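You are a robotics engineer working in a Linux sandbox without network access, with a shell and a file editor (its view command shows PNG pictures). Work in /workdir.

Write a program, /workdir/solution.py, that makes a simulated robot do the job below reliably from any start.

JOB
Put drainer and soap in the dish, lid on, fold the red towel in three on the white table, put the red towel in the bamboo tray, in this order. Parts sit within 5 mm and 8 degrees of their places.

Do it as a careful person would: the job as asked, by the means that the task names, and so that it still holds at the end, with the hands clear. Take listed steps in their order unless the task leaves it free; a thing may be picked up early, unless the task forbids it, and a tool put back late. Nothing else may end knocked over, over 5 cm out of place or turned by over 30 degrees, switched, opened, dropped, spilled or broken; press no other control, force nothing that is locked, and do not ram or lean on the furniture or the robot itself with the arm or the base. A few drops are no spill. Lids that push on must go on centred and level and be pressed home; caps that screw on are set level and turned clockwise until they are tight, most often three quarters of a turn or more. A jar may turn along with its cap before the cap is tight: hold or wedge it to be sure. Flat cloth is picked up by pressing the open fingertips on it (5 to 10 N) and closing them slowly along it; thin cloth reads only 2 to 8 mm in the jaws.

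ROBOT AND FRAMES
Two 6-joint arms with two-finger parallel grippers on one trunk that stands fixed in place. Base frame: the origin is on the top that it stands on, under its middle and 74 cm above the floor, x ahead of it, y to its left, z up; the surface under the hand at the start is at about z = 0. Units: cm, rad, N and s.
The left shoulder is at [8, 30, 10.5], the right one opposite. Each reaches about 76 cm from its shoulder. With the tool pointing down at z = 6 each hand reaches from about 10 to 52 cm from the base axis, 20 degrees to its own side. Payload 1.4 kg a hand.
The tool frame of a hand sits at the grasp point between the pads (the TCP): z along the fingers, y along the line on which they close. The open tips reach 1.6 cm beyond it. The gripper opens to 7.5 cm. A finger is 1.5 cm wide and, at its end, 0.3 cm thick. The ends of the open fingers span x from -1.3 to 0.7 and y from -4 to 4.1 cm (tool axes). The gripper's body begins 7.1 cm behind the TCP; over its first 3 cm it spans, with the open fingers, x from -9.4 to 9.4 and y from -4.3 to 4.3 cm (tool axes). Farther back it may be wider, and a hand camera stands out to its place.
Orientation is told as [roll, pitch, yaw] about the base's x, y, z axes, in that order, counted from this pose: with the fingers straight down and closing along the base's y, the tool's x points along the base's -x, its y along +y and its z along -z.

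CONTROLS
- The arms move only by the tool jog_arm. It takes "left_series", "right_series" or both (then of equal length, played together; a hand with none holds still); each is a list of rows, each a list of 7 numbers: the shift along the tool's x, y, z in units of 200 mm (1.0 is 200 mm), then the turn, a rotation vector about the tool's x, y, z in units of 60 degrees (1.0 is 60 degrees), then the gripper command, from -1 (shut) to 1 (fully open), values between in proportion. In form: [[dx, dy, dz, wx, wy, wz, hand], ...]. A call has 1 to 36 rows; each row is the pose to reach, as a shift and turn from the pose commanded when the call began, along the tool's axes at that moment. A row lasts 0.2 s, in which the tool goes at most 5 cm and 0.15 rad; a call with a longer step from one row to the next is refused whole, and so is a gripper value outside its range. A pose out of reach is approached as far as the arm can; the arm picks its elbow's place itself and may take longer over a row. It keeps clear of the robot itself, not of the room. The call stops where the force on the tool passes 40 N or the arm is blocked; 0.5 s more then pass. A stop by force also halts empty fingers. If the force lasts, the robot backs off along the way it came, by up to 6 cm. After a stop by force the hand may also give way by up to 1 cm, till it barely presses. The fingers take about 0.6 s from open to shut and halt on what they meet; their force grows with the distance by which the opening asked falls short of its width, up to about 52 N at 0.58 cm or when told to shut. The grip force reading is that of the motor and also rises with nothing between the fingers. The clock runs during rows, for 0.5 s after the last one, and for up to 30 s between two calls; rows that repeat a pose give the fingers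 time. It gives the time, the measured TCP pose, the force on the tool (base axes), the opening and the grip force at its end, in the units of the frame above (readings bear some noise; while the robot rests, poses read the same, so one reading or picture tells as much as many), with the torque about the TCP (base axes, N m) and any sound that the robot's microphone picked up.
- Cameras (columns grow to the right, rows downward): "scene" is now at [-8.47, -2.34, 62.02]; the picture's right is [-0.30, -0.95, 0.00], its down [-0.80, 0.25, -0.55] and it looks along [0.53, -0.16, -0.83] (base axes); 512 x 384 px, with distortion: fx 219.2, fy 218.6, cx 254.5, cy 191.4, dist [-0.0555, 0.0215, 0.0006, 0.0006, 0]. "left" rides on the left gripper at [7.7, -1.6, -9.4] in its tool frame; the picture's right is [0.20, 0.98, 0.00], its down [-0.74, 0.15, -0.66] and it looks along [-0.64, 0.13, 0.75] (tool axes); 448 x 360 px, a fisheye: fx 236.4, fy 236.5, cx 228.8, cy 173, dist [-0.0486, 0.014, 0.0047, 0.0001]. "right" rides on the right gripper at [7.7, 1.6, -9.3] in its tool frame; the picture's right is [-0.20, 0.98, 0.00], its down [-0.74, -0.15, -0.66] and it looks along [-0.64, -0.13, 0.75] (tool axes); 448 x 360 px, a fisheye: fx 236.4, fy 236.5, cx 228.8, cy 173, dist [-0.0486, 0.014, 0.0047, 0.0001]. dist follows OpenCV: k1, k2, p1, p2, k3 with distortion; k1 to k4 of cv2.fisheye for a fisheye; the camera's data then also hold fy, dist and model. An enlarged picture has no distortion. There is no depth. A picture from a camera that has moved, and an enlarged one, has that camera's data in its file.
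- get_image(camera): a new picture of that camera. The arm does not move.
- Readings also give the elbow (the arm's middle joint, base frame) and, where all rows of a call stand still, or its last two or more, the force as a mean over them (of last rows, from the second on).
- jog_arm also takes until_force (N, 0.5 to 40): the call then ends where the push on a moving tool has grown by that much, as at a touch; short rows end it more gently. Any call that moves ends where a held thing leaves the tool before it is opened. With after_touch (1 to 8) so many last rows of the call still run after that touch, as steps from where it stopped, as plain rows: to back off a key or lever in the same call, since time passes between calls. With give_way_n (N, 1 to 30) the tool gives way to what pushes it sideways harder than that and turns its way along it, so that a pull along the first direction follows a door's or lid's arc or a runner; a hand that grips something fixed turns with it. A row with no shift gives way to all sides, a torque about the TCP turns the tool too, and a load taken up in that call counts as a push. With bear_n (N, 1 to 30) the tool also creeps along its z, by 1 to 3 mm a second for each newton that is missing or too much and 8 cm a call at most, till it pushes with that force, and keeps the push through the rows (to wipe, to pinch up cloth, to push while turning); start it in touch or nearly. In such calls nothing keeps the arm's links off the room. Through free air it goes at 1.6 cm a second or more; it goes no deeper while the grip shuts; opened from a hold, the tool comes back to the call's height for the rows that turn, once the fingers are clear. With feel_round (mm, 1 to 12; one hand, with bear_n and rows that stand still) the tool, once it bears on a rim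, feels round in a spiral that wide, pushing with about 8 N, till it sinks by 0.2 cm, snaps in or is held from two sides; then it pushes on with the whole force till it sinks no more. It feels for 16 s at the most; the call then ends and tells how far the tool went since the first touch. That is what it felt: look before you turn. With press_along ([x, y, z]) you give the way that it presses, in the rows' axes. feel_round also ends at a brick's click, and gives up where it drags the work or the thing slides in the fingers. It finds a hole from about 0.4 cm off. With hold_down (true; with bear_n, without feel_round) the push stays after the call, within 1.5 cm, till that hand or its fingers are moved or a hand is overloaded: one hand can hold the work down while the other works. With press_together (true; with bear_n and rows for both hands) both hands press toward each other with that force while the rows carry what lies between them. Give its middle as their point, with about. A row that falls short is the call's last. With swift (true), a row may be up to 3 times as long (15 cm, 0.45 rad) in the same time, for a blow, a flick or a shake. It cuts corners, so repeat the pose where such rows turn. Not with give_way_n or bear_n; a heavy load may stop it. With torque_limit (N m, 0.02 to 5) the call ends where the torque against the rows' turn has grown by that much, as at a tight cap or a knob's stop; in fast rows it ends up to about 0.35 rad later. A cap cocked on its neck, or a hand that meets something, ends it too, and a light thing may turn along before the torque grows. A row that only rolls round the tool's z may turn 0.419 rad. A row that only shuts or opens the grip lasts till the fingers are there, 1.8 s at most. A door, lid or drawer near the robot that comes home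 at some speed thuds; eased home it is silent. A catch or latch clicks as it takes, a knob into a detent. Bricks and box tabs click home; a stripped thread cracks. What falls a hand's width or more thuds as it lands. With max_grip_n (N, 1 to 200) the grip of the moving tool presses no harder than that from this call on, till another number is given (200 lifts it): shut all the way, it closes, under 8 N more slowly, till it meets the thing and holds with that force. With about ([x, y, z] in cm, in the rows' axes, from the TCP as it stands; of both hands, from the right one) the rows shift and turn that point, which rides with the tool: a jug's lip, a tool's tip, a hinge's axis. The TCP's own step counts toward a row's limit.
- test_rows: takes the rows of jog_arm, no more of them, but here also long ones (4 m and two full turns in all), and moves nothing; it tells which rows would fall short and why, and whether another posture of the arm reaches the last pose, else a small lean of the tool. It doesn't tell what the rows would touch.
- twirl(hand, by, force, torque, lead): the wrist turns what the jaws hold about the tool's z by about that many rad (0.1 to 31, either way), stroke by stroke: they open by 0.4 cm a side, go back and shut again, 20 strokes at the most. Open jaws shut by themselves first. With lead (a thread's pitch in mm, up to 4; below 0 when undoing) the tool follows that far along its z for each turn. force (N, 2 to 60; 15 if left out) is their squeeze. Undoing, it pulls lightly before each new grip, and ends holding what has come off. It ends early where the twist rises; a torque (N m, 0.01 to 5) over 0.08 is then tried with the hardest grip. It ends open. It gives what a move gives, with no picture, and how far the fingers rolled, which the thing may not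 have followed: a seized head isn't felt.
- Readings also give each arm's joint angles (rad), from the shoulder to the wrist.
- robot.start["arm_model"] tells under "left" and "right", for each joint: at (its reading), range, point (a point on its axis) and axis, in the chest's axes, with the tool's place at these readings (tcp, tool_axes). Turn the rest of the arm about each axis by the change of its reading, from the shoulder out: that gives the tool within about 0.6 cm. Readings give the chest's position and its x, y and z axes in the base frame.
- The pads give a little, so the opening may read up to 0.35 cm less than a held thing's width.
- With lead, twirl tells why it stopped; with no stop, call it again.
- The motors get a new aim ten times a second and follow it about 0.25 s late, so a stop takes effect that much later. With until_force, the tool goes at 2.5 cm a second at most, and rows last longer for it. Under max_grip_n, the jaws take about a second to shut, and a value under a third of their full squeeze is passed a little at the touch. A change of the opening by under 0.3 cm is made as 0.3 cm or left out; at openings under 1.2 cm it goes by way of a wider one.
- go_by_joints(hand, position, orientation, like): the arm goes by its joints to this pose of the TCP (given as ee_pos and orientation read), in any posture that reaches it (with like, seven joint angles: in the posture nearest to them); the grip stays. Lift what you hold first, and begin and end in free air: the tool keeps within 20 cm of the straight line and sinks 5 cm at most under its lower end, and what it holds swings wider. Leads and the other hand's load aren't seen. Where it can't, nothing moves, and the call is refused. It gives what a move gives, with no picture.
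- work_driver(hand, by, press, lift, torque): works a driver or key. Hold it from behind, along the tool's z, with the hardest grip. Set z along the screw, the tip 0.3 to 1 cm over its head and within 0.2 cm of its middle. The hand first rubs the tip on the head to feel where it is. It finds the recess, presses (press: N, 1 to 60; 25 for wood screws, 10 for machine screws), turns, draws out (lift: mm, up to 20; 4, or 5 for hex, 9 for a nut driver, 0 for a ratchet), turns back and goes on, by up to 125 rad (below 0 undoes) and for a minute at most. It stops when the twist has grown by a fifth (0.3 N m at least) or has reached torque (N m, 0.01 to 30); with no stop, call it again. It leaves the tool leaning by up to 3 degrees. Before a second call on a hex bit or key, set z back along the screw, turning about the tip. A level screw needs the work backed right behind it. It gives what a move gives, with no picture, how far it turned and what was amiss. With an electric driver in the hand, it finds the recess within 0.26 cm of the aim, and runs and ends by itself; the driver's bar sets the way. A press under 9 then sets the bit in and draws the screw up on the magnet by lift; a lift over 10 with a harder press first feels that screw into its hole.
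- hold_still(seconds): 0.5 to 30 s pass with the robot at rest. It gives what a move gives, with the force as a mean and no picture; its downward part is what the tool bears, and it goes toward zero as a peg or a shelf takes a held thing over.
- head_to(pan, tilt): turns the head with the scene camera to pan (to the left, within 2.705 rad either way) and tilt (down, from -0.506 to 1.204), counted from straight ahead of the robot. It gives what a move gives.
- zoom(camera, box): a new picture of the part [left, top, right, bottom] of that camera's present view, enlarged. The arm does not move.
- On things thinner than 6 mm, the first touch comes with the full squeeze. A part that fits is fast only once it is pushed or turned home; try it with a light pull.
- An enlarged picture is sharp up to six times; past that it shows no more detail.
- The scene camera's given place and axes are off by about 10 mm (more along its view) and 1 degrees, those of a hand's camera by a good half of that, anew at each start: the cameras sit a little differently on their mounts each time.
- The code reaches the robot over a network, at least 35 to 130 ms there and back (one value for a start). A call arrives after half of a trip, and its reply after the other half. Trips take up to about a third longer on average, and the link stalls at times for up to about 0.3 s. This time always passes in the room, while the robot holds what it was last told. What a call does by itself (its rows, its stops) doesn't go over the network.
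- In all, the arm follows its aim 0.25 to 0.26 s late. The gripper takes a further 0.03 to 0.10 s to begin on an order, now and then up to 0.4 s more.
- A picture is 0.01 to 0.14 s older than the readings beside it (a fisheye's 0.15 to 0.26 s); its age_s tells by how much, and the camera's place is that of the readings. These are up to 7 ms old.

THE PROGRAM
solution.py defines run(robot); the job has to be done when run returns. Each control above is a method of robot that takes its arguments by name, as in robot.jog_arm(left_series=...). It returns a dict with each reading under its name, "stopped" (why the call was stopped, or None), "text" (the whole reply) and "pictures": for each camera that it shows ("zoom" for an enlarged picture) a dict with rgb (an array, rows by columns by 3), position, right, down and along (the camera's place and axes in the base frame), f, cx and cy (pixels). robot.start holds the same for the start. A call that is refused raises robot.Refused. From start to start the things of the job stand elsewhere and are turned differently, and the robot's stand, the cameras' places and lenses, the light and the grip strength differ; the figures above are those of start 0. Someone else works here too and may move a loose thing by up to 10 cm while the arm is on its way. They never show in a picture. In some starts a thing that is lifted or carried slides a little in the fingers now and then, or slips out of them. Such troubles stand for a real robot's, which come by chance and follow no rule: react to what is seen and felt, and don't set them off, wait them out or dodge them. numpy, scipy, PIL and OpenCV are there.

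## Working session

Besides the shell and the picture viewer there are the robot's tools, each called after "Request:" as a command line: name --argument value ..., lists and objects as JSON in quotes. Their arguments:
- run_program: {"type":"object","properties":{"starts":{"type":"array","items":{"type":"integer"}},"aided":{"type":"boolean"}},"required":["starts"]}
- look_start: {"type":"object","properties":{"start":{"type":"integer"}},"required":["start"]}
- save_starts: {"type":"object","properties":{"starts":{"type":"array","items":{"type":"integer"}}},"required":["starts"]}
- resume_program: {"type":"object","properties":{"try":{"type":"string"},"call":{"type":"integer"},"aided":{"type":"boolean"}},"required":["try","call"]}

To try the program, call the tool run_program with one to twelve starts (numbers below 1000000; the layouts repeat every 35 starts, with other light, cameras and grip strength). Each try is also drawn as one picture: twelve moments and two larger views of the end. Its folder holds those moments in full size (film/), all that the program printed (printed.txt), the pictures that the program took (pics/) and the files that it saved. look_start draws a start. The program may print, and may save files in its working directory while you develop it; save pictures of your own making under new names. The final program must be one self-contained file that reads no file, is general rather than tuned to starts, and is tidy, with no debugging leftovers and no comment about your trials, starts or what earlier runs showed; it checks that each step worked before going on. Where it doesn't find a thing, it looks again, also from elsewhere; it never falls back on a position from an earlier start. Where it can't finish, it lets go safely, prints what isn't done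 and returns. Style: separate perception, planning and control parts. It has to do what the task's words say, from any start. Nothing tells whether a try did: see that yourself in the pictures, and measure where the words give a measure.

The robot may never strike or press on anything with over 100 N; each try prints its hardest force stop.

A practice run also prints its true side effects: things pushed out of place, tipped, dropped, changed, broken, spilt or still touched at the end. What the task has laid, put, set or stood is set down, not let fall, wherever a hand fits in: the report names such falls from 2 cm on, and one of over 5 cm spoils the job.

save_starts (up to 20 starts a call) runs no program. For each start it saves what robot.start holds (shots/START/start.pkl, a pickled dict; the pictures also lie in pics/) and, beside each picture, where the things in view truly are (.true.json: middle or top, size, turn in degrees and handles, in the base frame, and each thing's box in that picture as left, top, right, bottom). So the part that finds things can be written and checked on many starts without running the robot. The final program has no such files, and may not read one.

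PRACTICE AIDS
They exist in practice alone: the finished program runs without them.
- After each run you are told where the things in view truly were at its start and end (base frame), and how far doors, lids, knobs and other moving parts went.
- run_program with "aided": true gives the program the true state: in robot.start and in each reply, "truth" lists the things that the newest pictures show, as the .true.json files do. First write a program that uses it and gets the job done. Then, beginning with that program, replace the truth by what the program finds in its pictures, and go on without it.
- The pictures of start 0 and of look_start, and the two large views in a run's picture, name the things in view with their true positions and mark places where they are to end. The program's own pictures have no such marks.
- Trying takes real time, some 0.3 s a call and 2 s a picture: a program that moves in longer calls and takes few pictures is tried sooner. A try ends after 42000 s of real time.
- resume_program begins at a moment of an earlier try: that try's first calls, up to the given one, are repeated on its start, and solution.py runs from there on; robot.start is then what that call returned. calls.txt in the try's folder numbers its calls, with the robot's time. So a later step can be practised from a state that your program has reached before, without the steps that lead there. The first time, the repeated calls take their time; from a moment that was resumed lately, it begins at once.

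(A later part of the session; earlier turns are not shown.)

```bash
cd /workdir/dev; cat src/44_scene.py src/45_towel.py src/50_plan.py
```

```text
# ======================================================================================================================
# Perception: the scene
# ======================================================================================================================

ALL_TURNS = np.radians(np.arange(0, 180, 10))
IN_AIR = np.array([1.5, 1.5, 1.0, 0.05, 0.05, 0.1])
REVISITED = np.array([0.6, 0.6, 0.12, 0.008, 0.008, 0.03])
IN_HAND = np.array([0.5, 0.5, 0.4, 0.04, 0.04, 0.05])


@dataclass
class Scene:
    """What is known of the table top: the things' poses, other tall things, and points of the towel with its height."""
    table: tuple
    poses: dict = field(default_factory=dict)
    clutter: list = field(default_factory=list)
    cloth: np.ndarray = field(default_factory=lambda: np.zeros((0, 3)))

    def rest_height(self, shape, xy):
        in_dish = shape in SEAT and DISH in self.poses and distance(xy, self.poses[DISH][0]) < 2.5
        return SEAT[shape] if in_dish else 0.0

    def seat(self, shape):
        """Where a part belongs."""
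        return raised(self.poses[DISH], SEAT[shape])

    def seat_error(self, shape):
        """How a part is off its place: in x, in y and in its turn."""
        pose, seat = self.poses[shape], self.seat(shape)
        return np.append((pose[0] - seat[0])[:2], wrap(yaw_of(pose) - yaw_of(seat), np.pi))

    def over_dish(self, shape):
        return distance(self.poses[shape][0], self.poses[DISH][0]) < 5


def confusing(view, shape, poses):
    """The part of a picture in which other things cover this one's outline or blend with it."""
    mask = np.zeros(view.rgb.shape[:2], bool)
    for other, pose in poses.items():
        above = shape in poses and pose[0][2] + other.height > poses[shape][0][2] + shape.height + 0.2
        if other is not shape and (above or other.material == shape.material) and view.sees(pose[0], -200):
            mask |= silhouette(view, other, pose, 0.25)
    return mask


def around(pose, shape, margin):
    return placed(shape.points * (1 + margin / np.append(shape.half, shape.height)), pose)


def fit_on_table(view, shape, pose, scene, reach, turns):
    hidden = confusing(view, shape, {**scene.poses, shape: pose})
    pose, _ = search_outline(view, shape, pose, reach, turns, hidden)
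    pose = standing(pose[0], yaw_of(pose), scene.rest_height(shape, pose[0]))
    reaches = (2.0, 1.0, 0.6) if shape is TRAY else (0.9, 0.5, 0.3, 0.25)
    pose, agrees, visible = fit_outline(view, shape, pose, ON_TABLE, hidden, reaches)
    return standing(pose[0], yaw_of(pose), pose[0][2]), agrees * min(visible / 0.2, 1)


def find_thing(eyes, camera, whole, shape, scene):
    """Looks for a thing where it was last seen, then wherever its colour shows. Gives its pose, or None."""
    sure, best = 0.88 if shape.material == "teal" else 0.7, (None, 0.5)
    if shape in scene.poses:
        last = scene.poses[shape]
        last = standing(last[0], yaw_of(last), scene.rest_height(shape, last[0]))
        view = eyes.enlarge(camera, whole, around(last, shape, 2.5))
        best = max(best, fit_on_table(view, shape, last, scene, 1.0, (-0.12, 0.0, 0.12)), key=lambda fit: fit[1])
    others = {other: pose for other, pose in scene.poses.items() if other.material == shape.material}
    size = 16 if shape is TRAY else 5
    for xy in patches(whole, scene.table, shape.material, size, 1.0, confusing(whole, shape, others))[:4]:
        if best[1] > sure:
            break
        guess = standing(xy, 0.0, scene.rest_height(shape, xy))
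        view = eyes.enlarge(camera, whole, at_height(square_grid(xy, shape.half[0] + 5, 2), 1.0))
        best = max(best, fit_on_table(view, shape, guess, scene, 0.25 * size + 2.5, ALL_TURNS), key=lambda fit: fit[1])
    note('found', shape.name, best[1], best[0] and best[0][0])
    return best[0]


def find_clutter(view, scene):
    """Places of greenish things other than the dish and its lid."""
    known = [pose[0] for shape, pose in scene.poses.items() if shape.material == "teal"]
    return [xy for xy in patches(view, scene.table, "teal", 5, 6.0) if all(distance(xy, place) > 11 for place in known)]


def cloth_points(view, table):
    """Points that cover the towel, with a guess at its height: low near its outline, higher within."""
    grid, strength = square_grid((35, 10), 75, 1.0), colour_strength(view.rgb, "red")
    levels = np.array([sample(strength, view.project(at_height(grid, z))) > 0.5 for z in np.arange(0.3, 6, 1.0)])
    red = ndimage.binary_opening(levels[0] & view.sees(at_height(grid, 0)) & (table_margin(table, grid) > -8))
    height = np.minimum(1.2 * ndimage.distance_transform_edt(red), np.cumprod(levels, 0).sum(0))
    return at_height(grid, height)[::2, ::2][red[::2, ::2]]


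def fit_by_hand(view, shape, poses, reach, spread=IN_AIR):
    """The pose of a thing in a hand's picture, as the arm's readings place it.

    It is searched for within `reach` of where it is expected. With no reach, a thing that hardly shows is taken to be
    there.
    """
    hidden = confusing(view, shape, poses) | ndimage.binary_dilation(colour_mask(view.rgb, "red"), iterations=3)
    pose = search_outline(view, shape, poses[shape], reach, (-0.1, 0.0, 0.1), hidden)[0] if reach else poses[shape]
    pose, agrees, visible = fit_outline(view, shape, pose, spread, hidden, (0.9, 0.5, 0.3, 0.25))
    note('fit', shape.name, agrees, visible, pose[0] - poses[shape][0], np.degrees(rotation_vector(pose[1] @ poses[shape][1].T)))
    keep_fit(view, shape, pose, hidden)
    if visible < 0.16 and not reach:
        return poses[shape]
    if visible < 0.16 or agrees < (0.5 if reach else 0.3):
        raise Failed(f"the {shape.name} is not where it should be")
    return pose


def seating_error(view, shape, dish):
    """How a hand's picture shows a part to be off its place in x, in y and in its turn; None if it is not down."""
    part = fit_by_hand(view, shape, {DISH: dish, shape: compose(dish, standing((0, 0), 0.0, SEAT[shape]))}, 0.0, IN_HAND)
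    dish = fit_by_hand(view, DISH, {DISH: dish, shape: part}, 0.0, REVISITED)
    offset, rot = compose(inverted(dish), part)
    note('SITS', shape.name, offset, np.degrees(np.arccos(rot[2, 2])), 'true', truth_error(shape))
    if (offset[2] - SEAT[shape]) / 0.5 + np.arccos(rot[2, 2]) / 0.09 > (1.2 if shape is LID else 1.8):
        return None
    return np.append((turn_about(2, yaw_of(dish)) @ offset)[:2], wrap(heading(rot[:, 0]), np.pi))
# ======================================================================================================================
# Perception: the towel
# ======================================================================================================================

CLOTH = 0.3
WIDTH, LENGTH = 30.0, 45.3


def cloth_map(view, grid, height):
    """For points of a level plane: 1 where the picture shows the towel, -1 where something bright, else 0."""
    red = colour_mask(view.rgb, "red")
    brightness = view.rgb.max(-1)
    unknown = ndimage.binary_dilation(~red & (brightness < 0.3 * np.percentile(brightness, 90)), iterations=1)
    signs = np.where(red, 1.0, np.where(unknown, 0.0, -1.0)).astype(np.float32)
    points = at_height(grid, height)
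    return sample(signs, view.project(points)) * view.sees(points).astype(np.float32)


def find_corner(view, guess, inward, height=CLOTH, reach=3.0):
    """The towel's corner near a guess: its tip, the heading that halves it and how well a wedge fits there (0 to 1)."""
    radius = 3.2

    def best_wedge(centre, reach, step, middles, spreads):
        grid, offsets = square_grid(centre, reach + radius, step), square_grid((0, 0), radius, step)
        signs, out = cloth_map(view, grid, height), np.linalg.norm(offsets, axis=-1)
        fits = []
        for middle, spread in itertools.product(middles, spreads):
            beyond = np.abs(wrap(heading(offsets) - middle)) - spread
            band = (out < radius) & (out * np.sin(np.minimum(np.abs(beyond), np.pi / 2)) < 0.9)
            inside, outside = band & (beyond < 0), band & (beyond > 0)
            wedge = (inside / inside.sum() - outside / outside.sum()).astype(np.float32) / 2
            _, score, _, (column, row) = cv2.minMaxLoc(cv2.matchTemplate(signs, wedge, cv2.TM_CCORR))
            fits.append((grid[row + len(offsets) // 2, column + len(offsets) // 2], middle, score))
        return max(fits, key=lambda fit: fit[2])

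    tip, middle, _ = best_wedge(guess, reach, 0.2, inward + np.radians(np.arange(-36, 37, 9)), np.radians([38, 45]))
    return best_wedge(tip, 0.6, 0.1, middle + np.radians([-6, -3, 0, 3, 6]), np.radians([36, 41, 45, 50]))


@dataclass
class Corner:
    """A point of the towel's outline that juts out. `inward` halves it; `quality` is 1 for a flat, square corner."""
    tip: np.ndarray
    inward: float
    quality: float = 1.0
    index: int = 0


class Towel:
    """The lying towel as one picture shows it: its outline (anticlockwise, in even steps) and its corners."""

    STEP, GRAIN = 0.5, 0.25

    def __init__(self, view, near, height=CLOTH):
        grid = square_grid(near, 40, self.GRAIN)
        red = ndimage.binary_fill_holes(ndimage.binary_closing(cloth_map(view, grid, height) > 0, iterations=2))
        contours, _ = cv2.findContours(ndimage.binary_opening(red).astype(np.uint8), cv2.RETR_EXTERNAL, cv2.CHAIN_APPROX_NONE)
        contour = max(contours, key=cv2.contourArea, default=None)
        self.area = 0.0 if contour is None else cv2.contourArea(contour) * self.GRAIN ** 2
        if self.area < 60:
            raise Failed("the towel does not show")
        cells = ndimage.gaussian_filter1d(contour[::-1, 0].astype(float), 1.0, axis=0, mode="wrap")
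        length = np.append(0, np.cumsum(np.linalg.norm(np.diff(cells, axis=0), axis=1))) * self.GRAIN
        cells = np.stack([np.interp(np.arange(0, length[-1], self.STEP), length, column) for column in cells.T], 1)
        self.outline = grid[0, 0] + cells * self.GRAIN
        self.middle = grid[red].mean(0)
        inner = ndimage.binary_erosion(red, iterations=3)
        shade = np.log(sample(view.rgb[..., 0].copy(), view.project(at_height(grid, height))) + 0.03)
        slope = ndimage.gaussian_gradient_magnitude(shade, 1.0) / self.GRAIN
        self.inside, self.creases = grid[inner], np.clip(slope[inner] / 0.3, 0, 1)
        self.corners = self.find_corners()

    def creased(self, points, reach):
        """How creased the cloth is within reach of these points, from 0 to 1."""
        near = distance(self.inside[:, None], np.reshape(points, (-1, 2))).min(1) < reach
        return self.creases[near].mean() if near.any() else 1.0

    def stretch(self, first, last):
        """The part of the outline that leads from one index to another."""
        return self.outline[(first + np.arange((last - first) % len(self.outline) + 1)) % len(self.outline)]

    def find_corners(self, span=8):
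        ahead, behind = (unit(np.roll(self.outline, by, 0) - self.outline) for by in (-span, span))
        angle = (heading(behind) - heading(ahead)) % (2 * np.pi)
        corners = []
        for index in np.flatnonzero((angle == ndimage.minimum_filter1d(angle, 2 * span, mode="wrap")) & (angle < 2.5)):
            sides = self.stretch(index + 2, index + span), self.stretch(index - span, index - 2)[::-1]
            first, second = (heading(side[-1] - side[0]) for side in sides)
            spread, tip = (second - first) % (2 * np.pi), self.outline[index]
            flaws = [(spread - np.pi / 2) / 0.7, (angle[index] - spread) / 0.6, self.creased(tip, 4.5) / 0.6]
            corners.append(Corner(tip, heading(ahead[index]) + angle[index] / 2, np.exp(-np.dot(flaws, flaws)), index))
        return corners

    def likely_edges(self):
        """Pairs of corners that may be the two ends of a short edge, the likeliest first."""
        rated = []
        for first, second in itertools.permutations(self.corners, 2):
            edge, apart = self.stretch(first.index, second.index), distance(first.tip, second.tip)
            if 13 < apart < WIDTH + 3 and len(edge) < len(self.outline) / 2:
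                score = first.quality + second.quality + max(first.quality, second.quality) + 2 * apart / WIDTH
                score -= 2 * self.creased(edge[::4], 3.0) + max(len(edge) * self.STEP - WIDTH - 3, 0) / 6
                rated.append((score, first, second))
        return [pair for _, *pair in sorted(rated, key=lambda entry: -entry[0])]

    def open_edges(self):
        """The short edges that lie straight and flat with both their corners."""
        edges = []
        for first, second in self.likely_edges():
            along = unit(second.tip - first.tip)
            bow = np.abs((self.stretch(first.index, second.index) - first.tip) @ normal(along)).max()
            skew = max(abs(wrap(first.inward - heading(along) - np.pi / 4)), abs(wrap(second.inward - heading(-along) + np.pi / 4)))
            if distance(first.tip, second.tip) > WIDTH - 2.6 and bow < 2.0 and skew < 0.3 and min(first.quality, second.quality) > 0.6:
                edges.append((first, second))
        return edges

    def box(self):
        """The least rectangle round the towel: its middle, the heading of its length, its length and its width."""
        middle, size, degrees = cv2.minAreaRect(self.outline.astype(np.float32))
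        return np.array(middle), np.radians(degrees) + (size[0] < size[1]) * np.pi / 2, max(size), min(size)

    def is_stack(self):
        _, _, length, width = self.box()
        return abs(length - WIDTH - 1) < 3.5 and abs(width - LENGTH / 3 - 2) < 3.5 and self.area > 0.83 * length * width

    def outside(self, tray):
        """The share of the towel that lies outside the tray."""
        local = placed(at_height(self.inside, 0.0), inverted(tray))[:, :2]
        return np.any(np.abs(local) > TRAY.half, 1).mean()


def find_end(view, end, reach=3.0):
    """The middle of the folded towel's end in a hand's picture, and how clearly it shows (0 to 1)."""
    ahead, across = np.meshgrid(np.arange(-reach - 1, reach + 1.01, 0.1), np.arange(-7, 7.1, 0.5))
    signs = cloth_map(view, at_site(np.append(end.tip, end.inward + np.pi), ahead, across), 0.5)
    profile = signs.sum(0) / (np.abs(signs).sum(0) + 1)
    fall = np.convolve(profile, np.append(-np.ones(10), np.ones(10)) / 20, "valid")
    return end.tip - (ahead[0, 10 + fall.argmax()] - 0.05) * direction(end.inward), fall.max()


def lower_edge(view, site):
    """The site of the edge that trails on the table under the hanging towel, or None if it does not lie straight."""
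    found = [find_corner(view, at_site(site, 0, SIDE[hand] * WIDTH / 2), site[2] - SIDE[hand] * np.pi / 4, reach=7.0) for hand in HANDS]
    (left, _, left_score), (right, _, right_score) = found
    note('lower edge', site, site_between(left, right), distance(left, right), left_score, right_score)
    straight = min(left_score, right_score) > 0.78 and abs(distance(left, right) - WIDTH + 0.5) < 2.2
    return site_between(left, right) if straight else None


# ======================================================================================================================
# Planning
# ======================================================================================================================

class Obstacles:
    """What stands on the table, as upright blocks: x, y, yaw, half length, half width, corner radius and height."""

    def __init__(self, scene, without=()):
        rows = [(*xy, 0, 6, 6, 6, 12) for xy in scene.clutter]
        rows += [(x, y, 0, 1.3, 1.3, 1.3, z) for x, y, z in scene.cloth]
        for shape, pose in scene.poses.items():
            if shape not in without:
                x, y, z = pose[0]
                rows.append((x, y, yaw_of(pose), *shape.half, 0.2 * shape.half.min(), z + shape.points[:, 2].max()))
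                rows.append((x, y, 0, 1, 1, 1, z + shape.height))
        along = scene.table[1][:2, 0]
        along = along * np.sign(along @ (scene.poses[TRAY][0] - scene.table[0])[:2] if TRAY in scene.poses else along[1])
        rows.append((*(scene.table[0][:2] + along * (TABLE_HALF[0] + 50)), heading(along), 51, 150, 1, 200))
        self.blocks = np.array(rows, float)

    def gap(self, centres, radii):
        """The least gap between the blocks and a set of spheres, or each of an array of such sets."""
        x, y, yaw, half_length, half_width, radius, height = self.blocks.T
        dx, dy = centres[..., :1] - x, centres[..., 1:2] - y
        along = np.abs(dx * np.cos(yaw) + dy * np.sin(yaw)) - half_length + radius
        across = np.abs(dy * np.cos(yaw) - dx * np.sin(yaw)) - half_width + radius
        side = np.hypot(np.maximum(along, 0), np.maximum(across, 0)) + np.minimum(np.maximum(along, across), 0) - radius
        top = centres[..., 2:] - height
        apart = np.hypot(np.maximum(side, 0), np.maximum(top, 0)) + np.minimum(np.maximum(side, top), 0)
        return (apart.min(-1) - radii).min(-1)

    def arm_gap(self, hand, joints, opening):
        """The least gap between an arm and the blocks, the robot itself or, but for the fingers, the table."""
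        centres, radii = arm_spheres(hand, joints, opening)
        table = (centres[..., 7:-6, 2] - radii[7:-6]).min(-1)
        return np.minimum(np.minimum(self.gap(centres[..., 7:, :], radii[7:]), table), own_gap((centres, radii)))

    def allow(self, hand, poses, opening, room=0.08, gap=0.5):
        """Which of an array of tool poses the arm can take up."""
        joints = inverse(hand, *poses)
        allowed = np.array(joint_room(joints) > room)
        allowed[allowed] = self.arm_gap(hand, joints[allowed], opening) > gap
        return allowed


def other_hand(hand):
    return HANDS[1 - HANDS.index(hand)]


RAISED = np.array([PARKED[1:5], [0.0, 1.45, 1.2, np.pi / 2], [0.45, 1.1, 0.95, np.pi / 2]])


def joint_path(hand, start, goal, opening, obstacles, other):
    """The shortest of a few ways through free air, as closely spaced joint angles, or None."""
    def vias(joints):
        above = [reaching(hand, raised(forward(hand, joints), by), 0.6) for by in (5, 12)]
        return [via for via in above if via is not None] + [np.array([joints[0], *high, joints[5]]) for high in RAISED]

    ways = [[start, *first, *second, goal] for first in [[], *zip(vias(start))] for second in [[], *zip(vias(goal))]]
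    for way in sorted(ways, key=lambda way: np.linalg.norm(np.diff(way, axis=0), axis=1).sum()):
        path = np.vstack([start, resample(way, (np.abs(np.diff(way, axis=0)).max(1) / 0.04).astype(int) + 1)])
        spheres = arm_spheres(hand, path, opening)
        tips = spheres[0][:, -2:]
        gaps = np.min([obstacles.arm_gap(hand, path, opening), sphere_gap(spheres, other), tips[..., 2].min(1)], 0)
        gone = np.append(0, np.cumsum(np.linalg.norm(np.diff(tips[:, 0], axis=0), axis=1)))
        if np.all(gaps >= np.minimum(np.minimum(gaps[0] + 0.15 * gone, gaps[-1] + 0.15 * (gone[-1] - gone)) - 0.4, 2.5)):
            return path
    return None


def rows_needed(hand, path):
    """For each point of a path of joint angles, how many rows it takes to get there."""
    tcps, rots = forward(hand, path)
    turns = np.linalg.norm(rotation_vector(np.swapaxes(rots[:-1], 1, 2) @ rots[1:]), axis=1)
    shifts = np.linalg.norm(np.diff(tcps, axis=0), axis=1)
    return np.append(0, np.cumsum(np.maximum(np.maximum(turns / Arms.ROW_TURN, shifts / Arms.ROW_SHIFT), 1e-6))) * 1.06


def spread_over(hand, path, count):
    """So many points of a path of joint angles, equally far apart in rows."""
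    rows = rows_needed(hand, path)
    return np.stack([np.interp(np.linspace(0, rows[-1], count + 1)[1:], rows, column) for column in path.T], 1)


def resample(corners, counts):
    """Points along a polyline, so many to each leg; the first corner is left out."""
    corners = np.array(corners, float)
    return np.concatenate([np.linspace(a, b, n + 1)[1:] for a, b, n in zip(corners, corners[1:], counts)])
```

```bash
cd /workdir/dev; cat src/52_plan_parts.py src/60_job.py
```

```text
# ======================================================================================================================
# Planning: moving the parts
# ======================================================================================================================

@dataclass(frozen=True)
class Handling:
    """How a part is handled.

    It is held at `hold_height` with the tips `depth` farther on; its foot is carried at `carry_height`, or at
    `over_dish`, and lined up at `last_check`. `widths` tells its width for each turn of the hand, in degrees.
    """
    hold_height: float
    depth: float
    carry_height: float
    over_dish: float
    last_check: float
    widths: dict


HANDLING = {DRAINER: Handling(0.95, 0.35, 3.0, 3.0, 1.8, {0: 5.2, 180: 5.2}),
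            SOAP: Handling(1.2, 0.48, 3.2, 3.4, 2.7, {0: 4.0, 180: 4.0, 90: 6.2, 270: 6.2}),
            LID: Handling(5.8, 1.0, 3.0, 5.4, 2.0, dict.fromkeys(range(0, 360, 15), 2.0))}
HOVER = 3.2
ABOVE_RIM = DISH.height + 0.3


@dataclass
class Transfer:
    """One hand's way of taking a part to a goal. `grip` is the tool's pose in the part's frame."""
    hand: str
    grip: tuple
    width: float
    goal: tuple
    into_dish: bool
    scene: Scene

    @property
    def opening(self):
        return min(self.width + 2.6, OPEN)


class Grips:
    """All the ways of holding a part, as tool poses in the part's frame."""

    def __init__(self, shape):
        handling = HANDLING[shape]
        yaws, tilts = np.array(list(itertools.product(handling.widths, np.arange(-0.825, 0.83, 0.075)))).T
        self.widths = np.array([handling.widths[yaw] for yaw in yaws])
        self.rots = tool_axes(np.radians(yaws), tilts)
        self.tcps = tcp_for(handling.hold_height * UP + handling.depth * self.rots[..., 2], self.rots)
        self.cost = 2 * np.abs(tilts) + 1.5 * (self.widths > 6)

    def costs(self, hand, pose, lift, obstacles):
        """For each grip, how awkward it is with the part at this pose and up to `lift` above; infinite if it can't be."""
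        tcps, rots = placed(self.tcps, pose), pose[1] @ self.rots
        allowed = obstacles.allow(hand, (tcps + lift * UP, rots), 0.0, room=0.04)
        for width in np.unique(self.widths):
            pick = allowed & (self.widths == width)
            allowed[pick] = obstacles.allow(hand, (tcps[pick], rots[pick]), min(width + 2.6, OPEN), gap=0.1)
        joints = inverse(hand, tcps, rots)
        cost = 3 * np.maximum(0.25 - joint_room(joints), 0) + 0.08 * joints[:, 5] ** 2
        for farther in (1.0, 2.2):
            cost += 0.4 * (joint_room(inverse(hand, tcps + at_height(farther * direction(bearing(hand, tcps)), lift), rots)) < 0.02)
        return np.where(allowed, cost, np.inf)


def footprint(shape, pose, margin=0.3):
    """Spheres along the lower edge of a thing, for one pose or an array of them."""
    ring = at_height(square_grid((0, 0), 1, 0.5).reshape(-1, 2) * (shape.half - 0.5), 0.5)
    return pose[0][..., None, :] + ring @ np.swapaxes(pose[1], -1, -2), np.full(len(ring), 0.5 + margin)


def body_gap(points):
    """How far points near the table are from the arms' base plates and the camera pole."""
    plates = np.abs(np.abs(points[..., :2]) - (6, 30)) - (4.5, 10.5)
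    return np.minimum(np.linalg.norm(np.maximum(plates, 0), axis=-1), distance(points, (0, 0)) - 5.5)


def carry_path(shape, hand, grip, start, goal, scene, most_lean=0.0):
    """Tool poses that take a held part, level and low, from one pose to another, or None."""
    obstacles = Obstacles(scene, without=(shape,))
    vias = np.vstack([(start[0] + goal[0])[:2] / 2, square_grid((30, 0), 60, 4.0).reshape(-1, 2)])
    lengths = distance(vias, start[0]) + distance(vias, goal[0])
    vias = vias[np.argsort(lengths)][np.sort(lengths) < lengths[0] + 30]
    turn = wrap(yaw_of(goal) - yaw_of(start))
    for extra, via in itertools.product((0.0, 5.0), vias):
        height = HANDLING[shape].carry_height + extra
        counts = [int(distance(via, end[0]) / 2.5) + 2 for end in (start, goal)]
        places = resample([at_height(point, height) for point in (start[0], via, goal[0])], counts)
        places = np.vstack([at_height(start[0], height), places, goal[0]])
        for end in (start[0], goal[0]):
            places[:-1, 2] = np.maximum(places[:-1, 2], end[2] - 0.3 * np.maximum(distance(places[:-1], end) - 11, 0))
        if table_margin(scene.table, places).min() < 2:
            continue
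        along = np.linspace(0, 1, len(places))
        for by, power, lean in itertools.product((turn, turn - 2 * np.pi * np.sign(turn)), (1.0, 2.5, 0.4),
                                                 np.arange(0, most_lean + 1e-6, 0.06)):
            rots = turn_about(2, yaw_of(start) + by * along ** power)
            poses = leaning(hand, (places + rots @ grip[0] + lean * shape.half[0] * UP, rots @ grip[1]), lean)
            joints = inverse(hand, *poses)
            if joint_room(joints).min() > 0.03 and np.abs(np.diff(joints, axis=0)).max() < 1.2:
                feet = footprint(shape, (places, rots))
                if min(obstacles.gap(*feet).min(), body_gap(feet[0]).min() + 1.5, obstacles.arm_gap(hand, joints, 0).min() - 0.5) > 0:
                    return list(zip(*poses))
    return None


def spare_places(shape, scene, near):
    """Free places on the table for a part, the nearest first."""
    places = square_grid((30, 0), 60, 4.0).reshape(-1, 2)
    radius = np.linalg.norm(shape.half) + 1.5
    gaps = Obstacles(scene, without=(shape,)).gap(at_height(places, 0.0)[:, None], np.array([radius]))
    places = places[(gaps > 0) & (table_margin(scene.table, places) > radius) & (body_gap(places) > radius)]
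    return places[np.argsort(distance(places, scene.poses[shape][0]) + 0.6 * distance(places, near))]


def plan_transfer(shape, scene, into_dish):
    """The way to move a part, if need be with the hand brushing the towel."""
    for share in (1.0, 0.6, 0.2):
        transfer = transfer_among(shape, replace(scene, cloth=scene.cloth * [1, 1, share] - (1 - share) * UP), into_dish)
        if transfer:
            return transfer
    raise Failed(f"no hand can move the {shape.name}")


def transfer_among(shape, scene, into_dish):
    """The way to put a part in the dish or, if that is not wanted or can't be done in one go, to a place from which it can."""
    grips, start, seat = Grips(shape), scene.poses[shape], scene.seat(shape)
    near = [other for other in (DISH, DRAINER, SOAP) if other in scene.poses and
            distance(scene.poses[other][0], seat[0]) < 2.5]
    at_start = Obstacles(scene, without=(shape, *near) if distance(start[0], seat[0]) < 6 else (shape,))
    at_seat, elsewhere = Obstacles(scene, without=(shape, *near)), Obstacles(scene, without=(shape,))
    seats = [(seat[0], turn_about(2, turn) @ seat[1]) for turn in (0, np.pi)]
    picks = {hand: grips.costs(hand, start, HOVER, at_start) + grips.cost for hand in HANDS}
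    lift = HANDLING[shape].over_dish - SEAT[shape]
    puts = {(hand, k): grips.costs(hand, seats[k], lift, at_seat) for hand in HANDS for k in (0, 1)}

    lifted = (at_height(start[0], HANDLING[shape].over_dish if distance(start[0], seat[0]) < 12 else 0.0), start[1])

    def best_of(options, into_dish):
        ranked = sorted(((cost[index], index, hand, goal) for hand, goal, cost in options
                         for index in np.argsort(cost)[:3] if np.isfinite(cost[index])), key=lambda option: option[0])
        for _, index, hand, goal in ranked[:5]:
            grip = grips.tcps[index], grips.rots[index]
            height = HANDLING[shape].over_dish if into_dish else HANDLING[shape].carry_height
            if carry_path(shape, hand, grip, lifted, (at_height(goal[0], height), goal[1]), scene):
                return Transfer(hand, grip, grips.widths[index], goal, into_dish, scene)
        return None

    transfer = into_dish and best_of([(hand, seats[k], picks[hand] + cost + 0.15 * abs(wrap(yaw_of(seats[k]) - yaw_of(start))))
                                      for (hand, k), cost in puts.items()], True)
    if transfer:
        return transfer
    finishes = {hand: np.minimum(puts[hand, 0], puts[hand, 1]) + grips.cost for hand in HANDS}
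    options = []
    for xy in spare_places(shape, scene, seat[0])[:90:2]:
        for yaw in yaw_of(start) + np.radians(np.arange(0, 360, 30)):
            goal = standing(xy, yaw)
            costs = {hand: grips.costs(hand, goal, HOVER + 2, elsewhere) for hand in HANDS}
            after = min((costs[hand] + finishes[hand]).min() for hand in HANDS) + 0.03 * distance(xy, start[0])
            options += [(hand, goal, picks[hand] + costs[hand] + after) for hand in HANDS]
    return best_of(options, False)


def lined_up(tool, part, dish, height):
    """The tool's pose that brings the held part square over the dish; all three poses are as one picture shows them."""
    local = compose(inverted(dish), part)
    level = turn_about(2, yaw_of(dish))
    spin = -wrap(yaw_of(local), np.pi)
    lean = np.cross(local[1][:, 2], UP)
    lean *= max(1 - 0.06 / max(np.linalg.norm(lean), 1e-6), 0)
    turn = level @ turn_about(2, spin) @ rotation_matrix(lean) @ level.T
    return part[0] + level @ (height * UP - local[0]) + turn @ (tool[0] - part[0]), turn @ tool[1]


def lowest_tip(tool):
    """The height of the lowest corner of the fingertips."""
    return placed(FINGER[:3], tool)[:, 2].min()


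# ======================================================================================================================
# The job: getting about and looking round
# ======================================================================================================================

class Workplace:
    """The robot at its table: moves the hands through free air and keeps the scene up to date."""

    HEAD_TILT = 1.0

    def __init__(self, robot):
        self.arms = Arms(robot)
        self.eyes = Eyes(self.arms)
        self.scene = None
        self.pan = None

    def begin(self):
        """Draws both arms back, sets the scene camera right and finds the table."""
        self.play({hand: np.linspace(self.arms.joints(hand), PARKED, 30) for hand in HANDS}, OPEN)
        self.turn_head(0.0)
        if not self.eyes.calibrate_scene():
            self.eyes.calibrate_scene()
        self.scene = Scene(find_table(self.eyes.look("scene")))
        note('table', self.scene.table[0], np.degrees(yaw_of(self.scene.table)), self.eyes.correction['scene'])

    def turn_head(self, pan):
        if pan != self.pan:
            self.arms.call("head_to", pan=pan, tilt=self.HEAD_TILT)
            self.pan = pan

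    def play(self, paths, opening):
        """Moves the arms together along paths of joint angles."""
        count = int(max(rows_needed(hand, path)[-1] for hand, path in paths.items())) + 1
        poses = {hand: [(*forward(hand, joints), opening) for joints in spread_over(hand, path, count)]
                 for hand, path in paths.items()}
        if not self.arms.follow(poses):
            raise Failed("an arm was stopped on its way")

    def travel(self, hand, joints, opening, scene=None):
        """Takes an empty hand to these joint angles, round all that is known to be in the way."""
        if joints is None or joint_room(joints) < 0:
            raise Failed(f"the {hand} hand cannot reach its aim")
        start, other = inverse(hand, *self.arms.aim[hand]), other_hand(hand)
        start = self.arms.joints(hand) if joint_room(start) < -0.05 else start
        if np.abs(joints - start).max() > 0.03:
            path = joint_path(hand, start, joints, opening, Obstacles(scene or self.scene),
                              arm_spheres(other, self.arms.joints(other), OPEN))
            if path is None:
                raise Failed(f"the {hand} arm finds no free way")
            self.play({hand: path}, opening)

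    def park(self, swing=0.0):
        """Draws the arms back, swung outward by this angle, the one that is farther from there first."""
        goal = PARKED - [swing, 0, 0, 0, 0, 0]
        for hand in sorted(HANDS, key=lambda hand: -np.abs(self.arms.joints(hand) - goal).sum()):
            self.travel(hand, goal, OPEN)

    def viewpoints(self):
        """Brings one camera after another into place: the head's past the arms, then those of the hands."""
        for swing, pan in ((0.0, 0.0), (0.9, 0.0), (-0.5, 0.0), (0.9, -0.6), (0.9, 0.6)):
            self.park(swing)
            self.turn_head(pan)
            yield "scene"
        for hand, swing in itertools.product(HANDS[::-1], (0.8, 0.0, -0.8)):
            self.park()
            self.travel(hand, LOOKOUT - [swing, 0, 0, 0, 0, 0], OPEN)
            yield hand

    def survey(self, shapes):
        """Finds these things and the towel, from as many viewpoints as it takes."""
        missing = list(shapes)
        for count, camera in enumerate(self.viewpoints()):
            whole = self.eyes.look(camera)
            for shape in list(missing):
                pose = find_thing(self.eyes, camera, whole, shape, self.scene)
                if pose is not None:
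                    self.scene.poses[shape] = pose
                    missing.remove(shape)
            if count == 0:
                self.scene.cloth = cloth_points(whole, self.scene.table)
                self.scene.clutter = find_clutter(whole, self.scene)
            if not missing:
                return
        raise Failed(f"the {missing[0].name} is nowhere to be seen")


# ======================================================================================================================
# The job: the soap dish
# ======================================================================================================================

class Assembly:
    """Puts the drainer, the soap and the lid in their places."""

    ORDER = (DRAINER, SOAP, LID)
    GRIP_FORCE = 25

    def __init__(self, workplace):
        self.place, self.arms, self.eyes = workplace, workplace.arms, workplace.eyes
        self.held = None

    def run(self):
        """Moves one part after another until both a hand's camera and the head's show them all in their places."""
        scene, seated = self.place.scene, 0
        for _ in range(14):
            shape = next((later for later in self.ORDER[:seated:-1] if scene.over_dish(later)), self.ORDER[seated])
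            try:
                error = self.move(shape, shape is self.ORDER[seated] and not scene.over_dish(LID))
            except Failed as reason:
                note('failed', reason)
                error = self.let_go(shape)
            self.place.survey((DISH, LID))
            if not scene.over_dish(LID):
                self.place.survey((SOAP, DRAINER))
            note('seat error', shape.name, scene.seat_error(shape), error, truth_error(shape))
            if error is not None and self.close_enough((error + scene.seat_error(shape)) / 2, 0.42):
                seated += 1
            while not all(self.close_enough(scene.seat_error(part), 0.9) for part in self.ORDER[:seated]) and not scene.over_dish(LID):
                seated -= 1
            if seated == len(self.ORDER):
                return
        raise Failed(f"the {self.ORDER[seated].name} is not in its place")

    @staticmethod
    def close_enough(error, limit):
        return np.linalg.norm(error[:2]) < limit and abs(error[2]) < limit / 4

    def move(self, shape, into_dish):
        """Takes a part to the dish or to a spare place. If it now sits in the dish, tells how far off it is."""
        transfer = plan_transfer(shape, self.place.scene, into_dish)
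        note('plan', shape.name, transfer.hand, np.arccos(-transfer.grip[1][2, 2]), transfer.width, transfer.into_dish)
        dish = self.preview(transfer) if shape is LID and transfer.into_dish else None
        self.take(shape, transfer)
        return self.seat(shape, dish) if transfer.into_dish else self.set_aside(shape, transfer.goal)

    def preview(self, transfer):
        """The dish as the hand sees it from where it will hold the lid, which then hides most of it."""
        hand, scene = transfer.hand, transfer.scene
        over = compose((at_height(transfer.goal[0], HANDLING[LID].over_dish), transfer.goal[1]), transfer.grip)
        self.place.travel(hand, inverse(hand, *over), OPEN, scene)
        return fit_by_hand(self.eyes.look(hand), DISH, scene.poses, 2.0)

    def take(self, shape, transfer):
        """Grips the part where the hand's camera shows it, and lifts it."""
        hand, poses, start = transfer.hand, dict(transfer.scene.poses), transfer.scene.poses[shape]
        if transfer.scene.over_dish(shape):
            transfer.grip = raised(transfer.grip, max(ABOVE_RIM - lowest_tip(compose(start, transfer.grip)), 0))
        self.place.travel(hand, reaching(hand, raised(compose(start, transfer.grip), HOVER), 0.3), OPEN, transfer.scene)
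        for reach, height in ((2.0, 1.3), (0.0, 0.0)):
            poses[shape] = fit_by_hand(self.eyes.look(hand), shape, poses, reach)
            self.arms.settle({hand: (*raised(compose(poses[shape], transfer.grip), height), transfer.opening)})
        if np.linalg.norm(self.arms.pose(hand)[0] - compose(poses[shape], transfer.grip)[0]) > 0.45:
            self.arms.settle({hand: compose(poses[shape], transfer.grip)})
        note('at grip', self.arms.pose(hand)[0] - compose(poses[shape], transfer.grip)[0])
        self.arms.set_jaws([hand], 0.0, max_grip_n=self.GRIP_FORCE)
        self.held = transfer
        if not self.holding():
            self.release()
            raise Failed(f"the fingers did not close on the {shape.name}")
        near_dish = distance(start[0], poses[DISH][0]) < 12
        height = HANDLING[shape].over_dish if near_dish else HANDLING[shape].carry_height
        self.arms.settle({hand: raised(self.arms.pose(hand), height - start[0][2])})
        transfer.grip = compose(inverted(self.in_hand(shape, self.eyes.look(hand), poses[DISH])), self.arms.pose(hand))

    def holding(self):
        note('width', self.arms.width(self.held.hand), self.arms.reading[self.held.hand + '_gripper_force'])
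        return abs(self.arms.width(self.held.hand) - self.held.width) < 0.7

    def held_pose(self):
        return compose(self.arms.pose(self.held.hand), inverted(self.held.grip))

    def in_hand(self, shape, view, dish):
        """Where the picture shows the part that is in the fingers."""
        if not self.holding():
            raise Failed(f"the {shape.name} has slipped")
        return fit_by_hand(view, shape, {**self.held.scene.poses, shape: self.held_pose(), DISH: dish}, 0.0, IN_HAND)

    def carry(self, shape, goal):
        held = self.held
        path = carry_path(shape, held.hand, held.grip, self.held_pose(), goal, held.scene, most_lean=0.12)
        if path is None:
            raise Failed(f"there is no way to carry the {shape.name}")
        if not self.arms.follow({held.hand: path}, shift=3.0):
            raise Failed(f"carrying the {shape.name} was cut short")

    def seat(self, shape, previewed):
        """Carries the part over the dish, lines it up by the hand's camera, sets it down and looks how it sits."""
        transfer, handling = self.held, HANDLING[shape]
        hand, dish = transfer.hand, previewed or transfer.scene.poses[DISH]
        self.carry(shape, (at_height(transfer.goal[0], handling.over_dish), transfer.goal[1]))
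        height = handling.over_dish
        for count in range(8):
            view = self.eyes.look(hand)
            part = self.in_hand(shape, view, dish)
            dish = fit_by_hand(view, DISH, {DISH: previewed or dish, shape: part}, 0.0 if count or previewed else 1.6,
                               REVISITED if previewed else IN_AIR)
            tool, off = self.arms.pose(hand), distance(compose(inverted(dish), part)[0], (0, 0))
            note('relative', compose(inverted(dish), part)[0], np.degrees(wrap(yaw_of(part) - yaw_of(dish), np.pi)), 'true', truth_error(shape))
            if height == handling.last_check and off < 0.12 + 0.025 * count:
                break
            if off < 0.3 + 0.1 * count:
                height = handling.last_check
            self.arms.settle({hand: lined_up(tool, part, dish, height)}, shift=1.0)
        else:
            raise Failed(f"the {shape.name} cannot be lined up")
        tips = lowest_tip(compose(inverted(part), tool))
        down = lined_up(tool, part, dish, max(SEAT[shape] - 0.05, ABOVE_RIM - tips))
        self.arms.settle({hand: down}, shift=0.7)
        if shape is LID:
            self.rock(hand, down)
        self.release()
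        self.place.scene.poses[shape] = transfer.goal
        return seating_error(self.eyes.look(hand), shape, dish)

    def rock(self, hand, pose):
        """Presses lightly and goes round in a small circle, so that the lid finds its way over the rim."""
        middle, rot = pressing(hand, forward(hand, reaching(hand, pose, 0.16)), 2.5)
        ring = 0.5 * at_height(direction(np.arange(0, 7.1, 0.785)), 0)
        self.arms.follow({hand: [(middle + step, rot) for step in (0, *ring, 0)]})

    def set_aside(self, shape, goal):
        self.carry(shape, (at_height(goal[0], HANDLING[shape].carry_height), goal[1]))
        self.arms.settle({self.held.hand: compose(raised(goal, -0.3), self.held.grip)}, shift=1.0)
        self.release()
        self.place.scene.poses[shape] = goal

    def release(self):
        """Opens the fingers and lifts them; where something keeps them from opening, tries again a little higher."""
        hand, self.held = self.held.hand, None
        opening = min(self.arms.width(hand) + 1.9, OPEN)
        for _ in range(4):
            self.arms.set_jaws([hand], opening)
            if self.arms.width(hand) > opening - 0.7:
                break
            note('blocked', self.arms.width(hand))
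            self.arms.set_jaws([hand], 0.0)
            self.arms.settle({hand: raised(self.arms.pose(hand), 0.35)})
        self.arms.settle({hand: raised(self.arms.pose(hand), HOVER)}, shift=1.5, max_grip_n=200)

    def let_go(self, shape):
        """After a mishap: sets down what is still in the fingers, on a free place nearby."""
        if self.held and self.arms.width(self.held.hand) > 1.0:
            now = self.held_pose()
            scene = replace(self.held.scene, poses={**self.held.scene.poses, shape: now})
            for xy in spare_places(shape, scene, now[0])[:20]:
                try:
                    return self.set_aside(shape, standing(xy, yaw_of(now)))
                except Failed:
                    continue
        if self.held:
            self.release()
```

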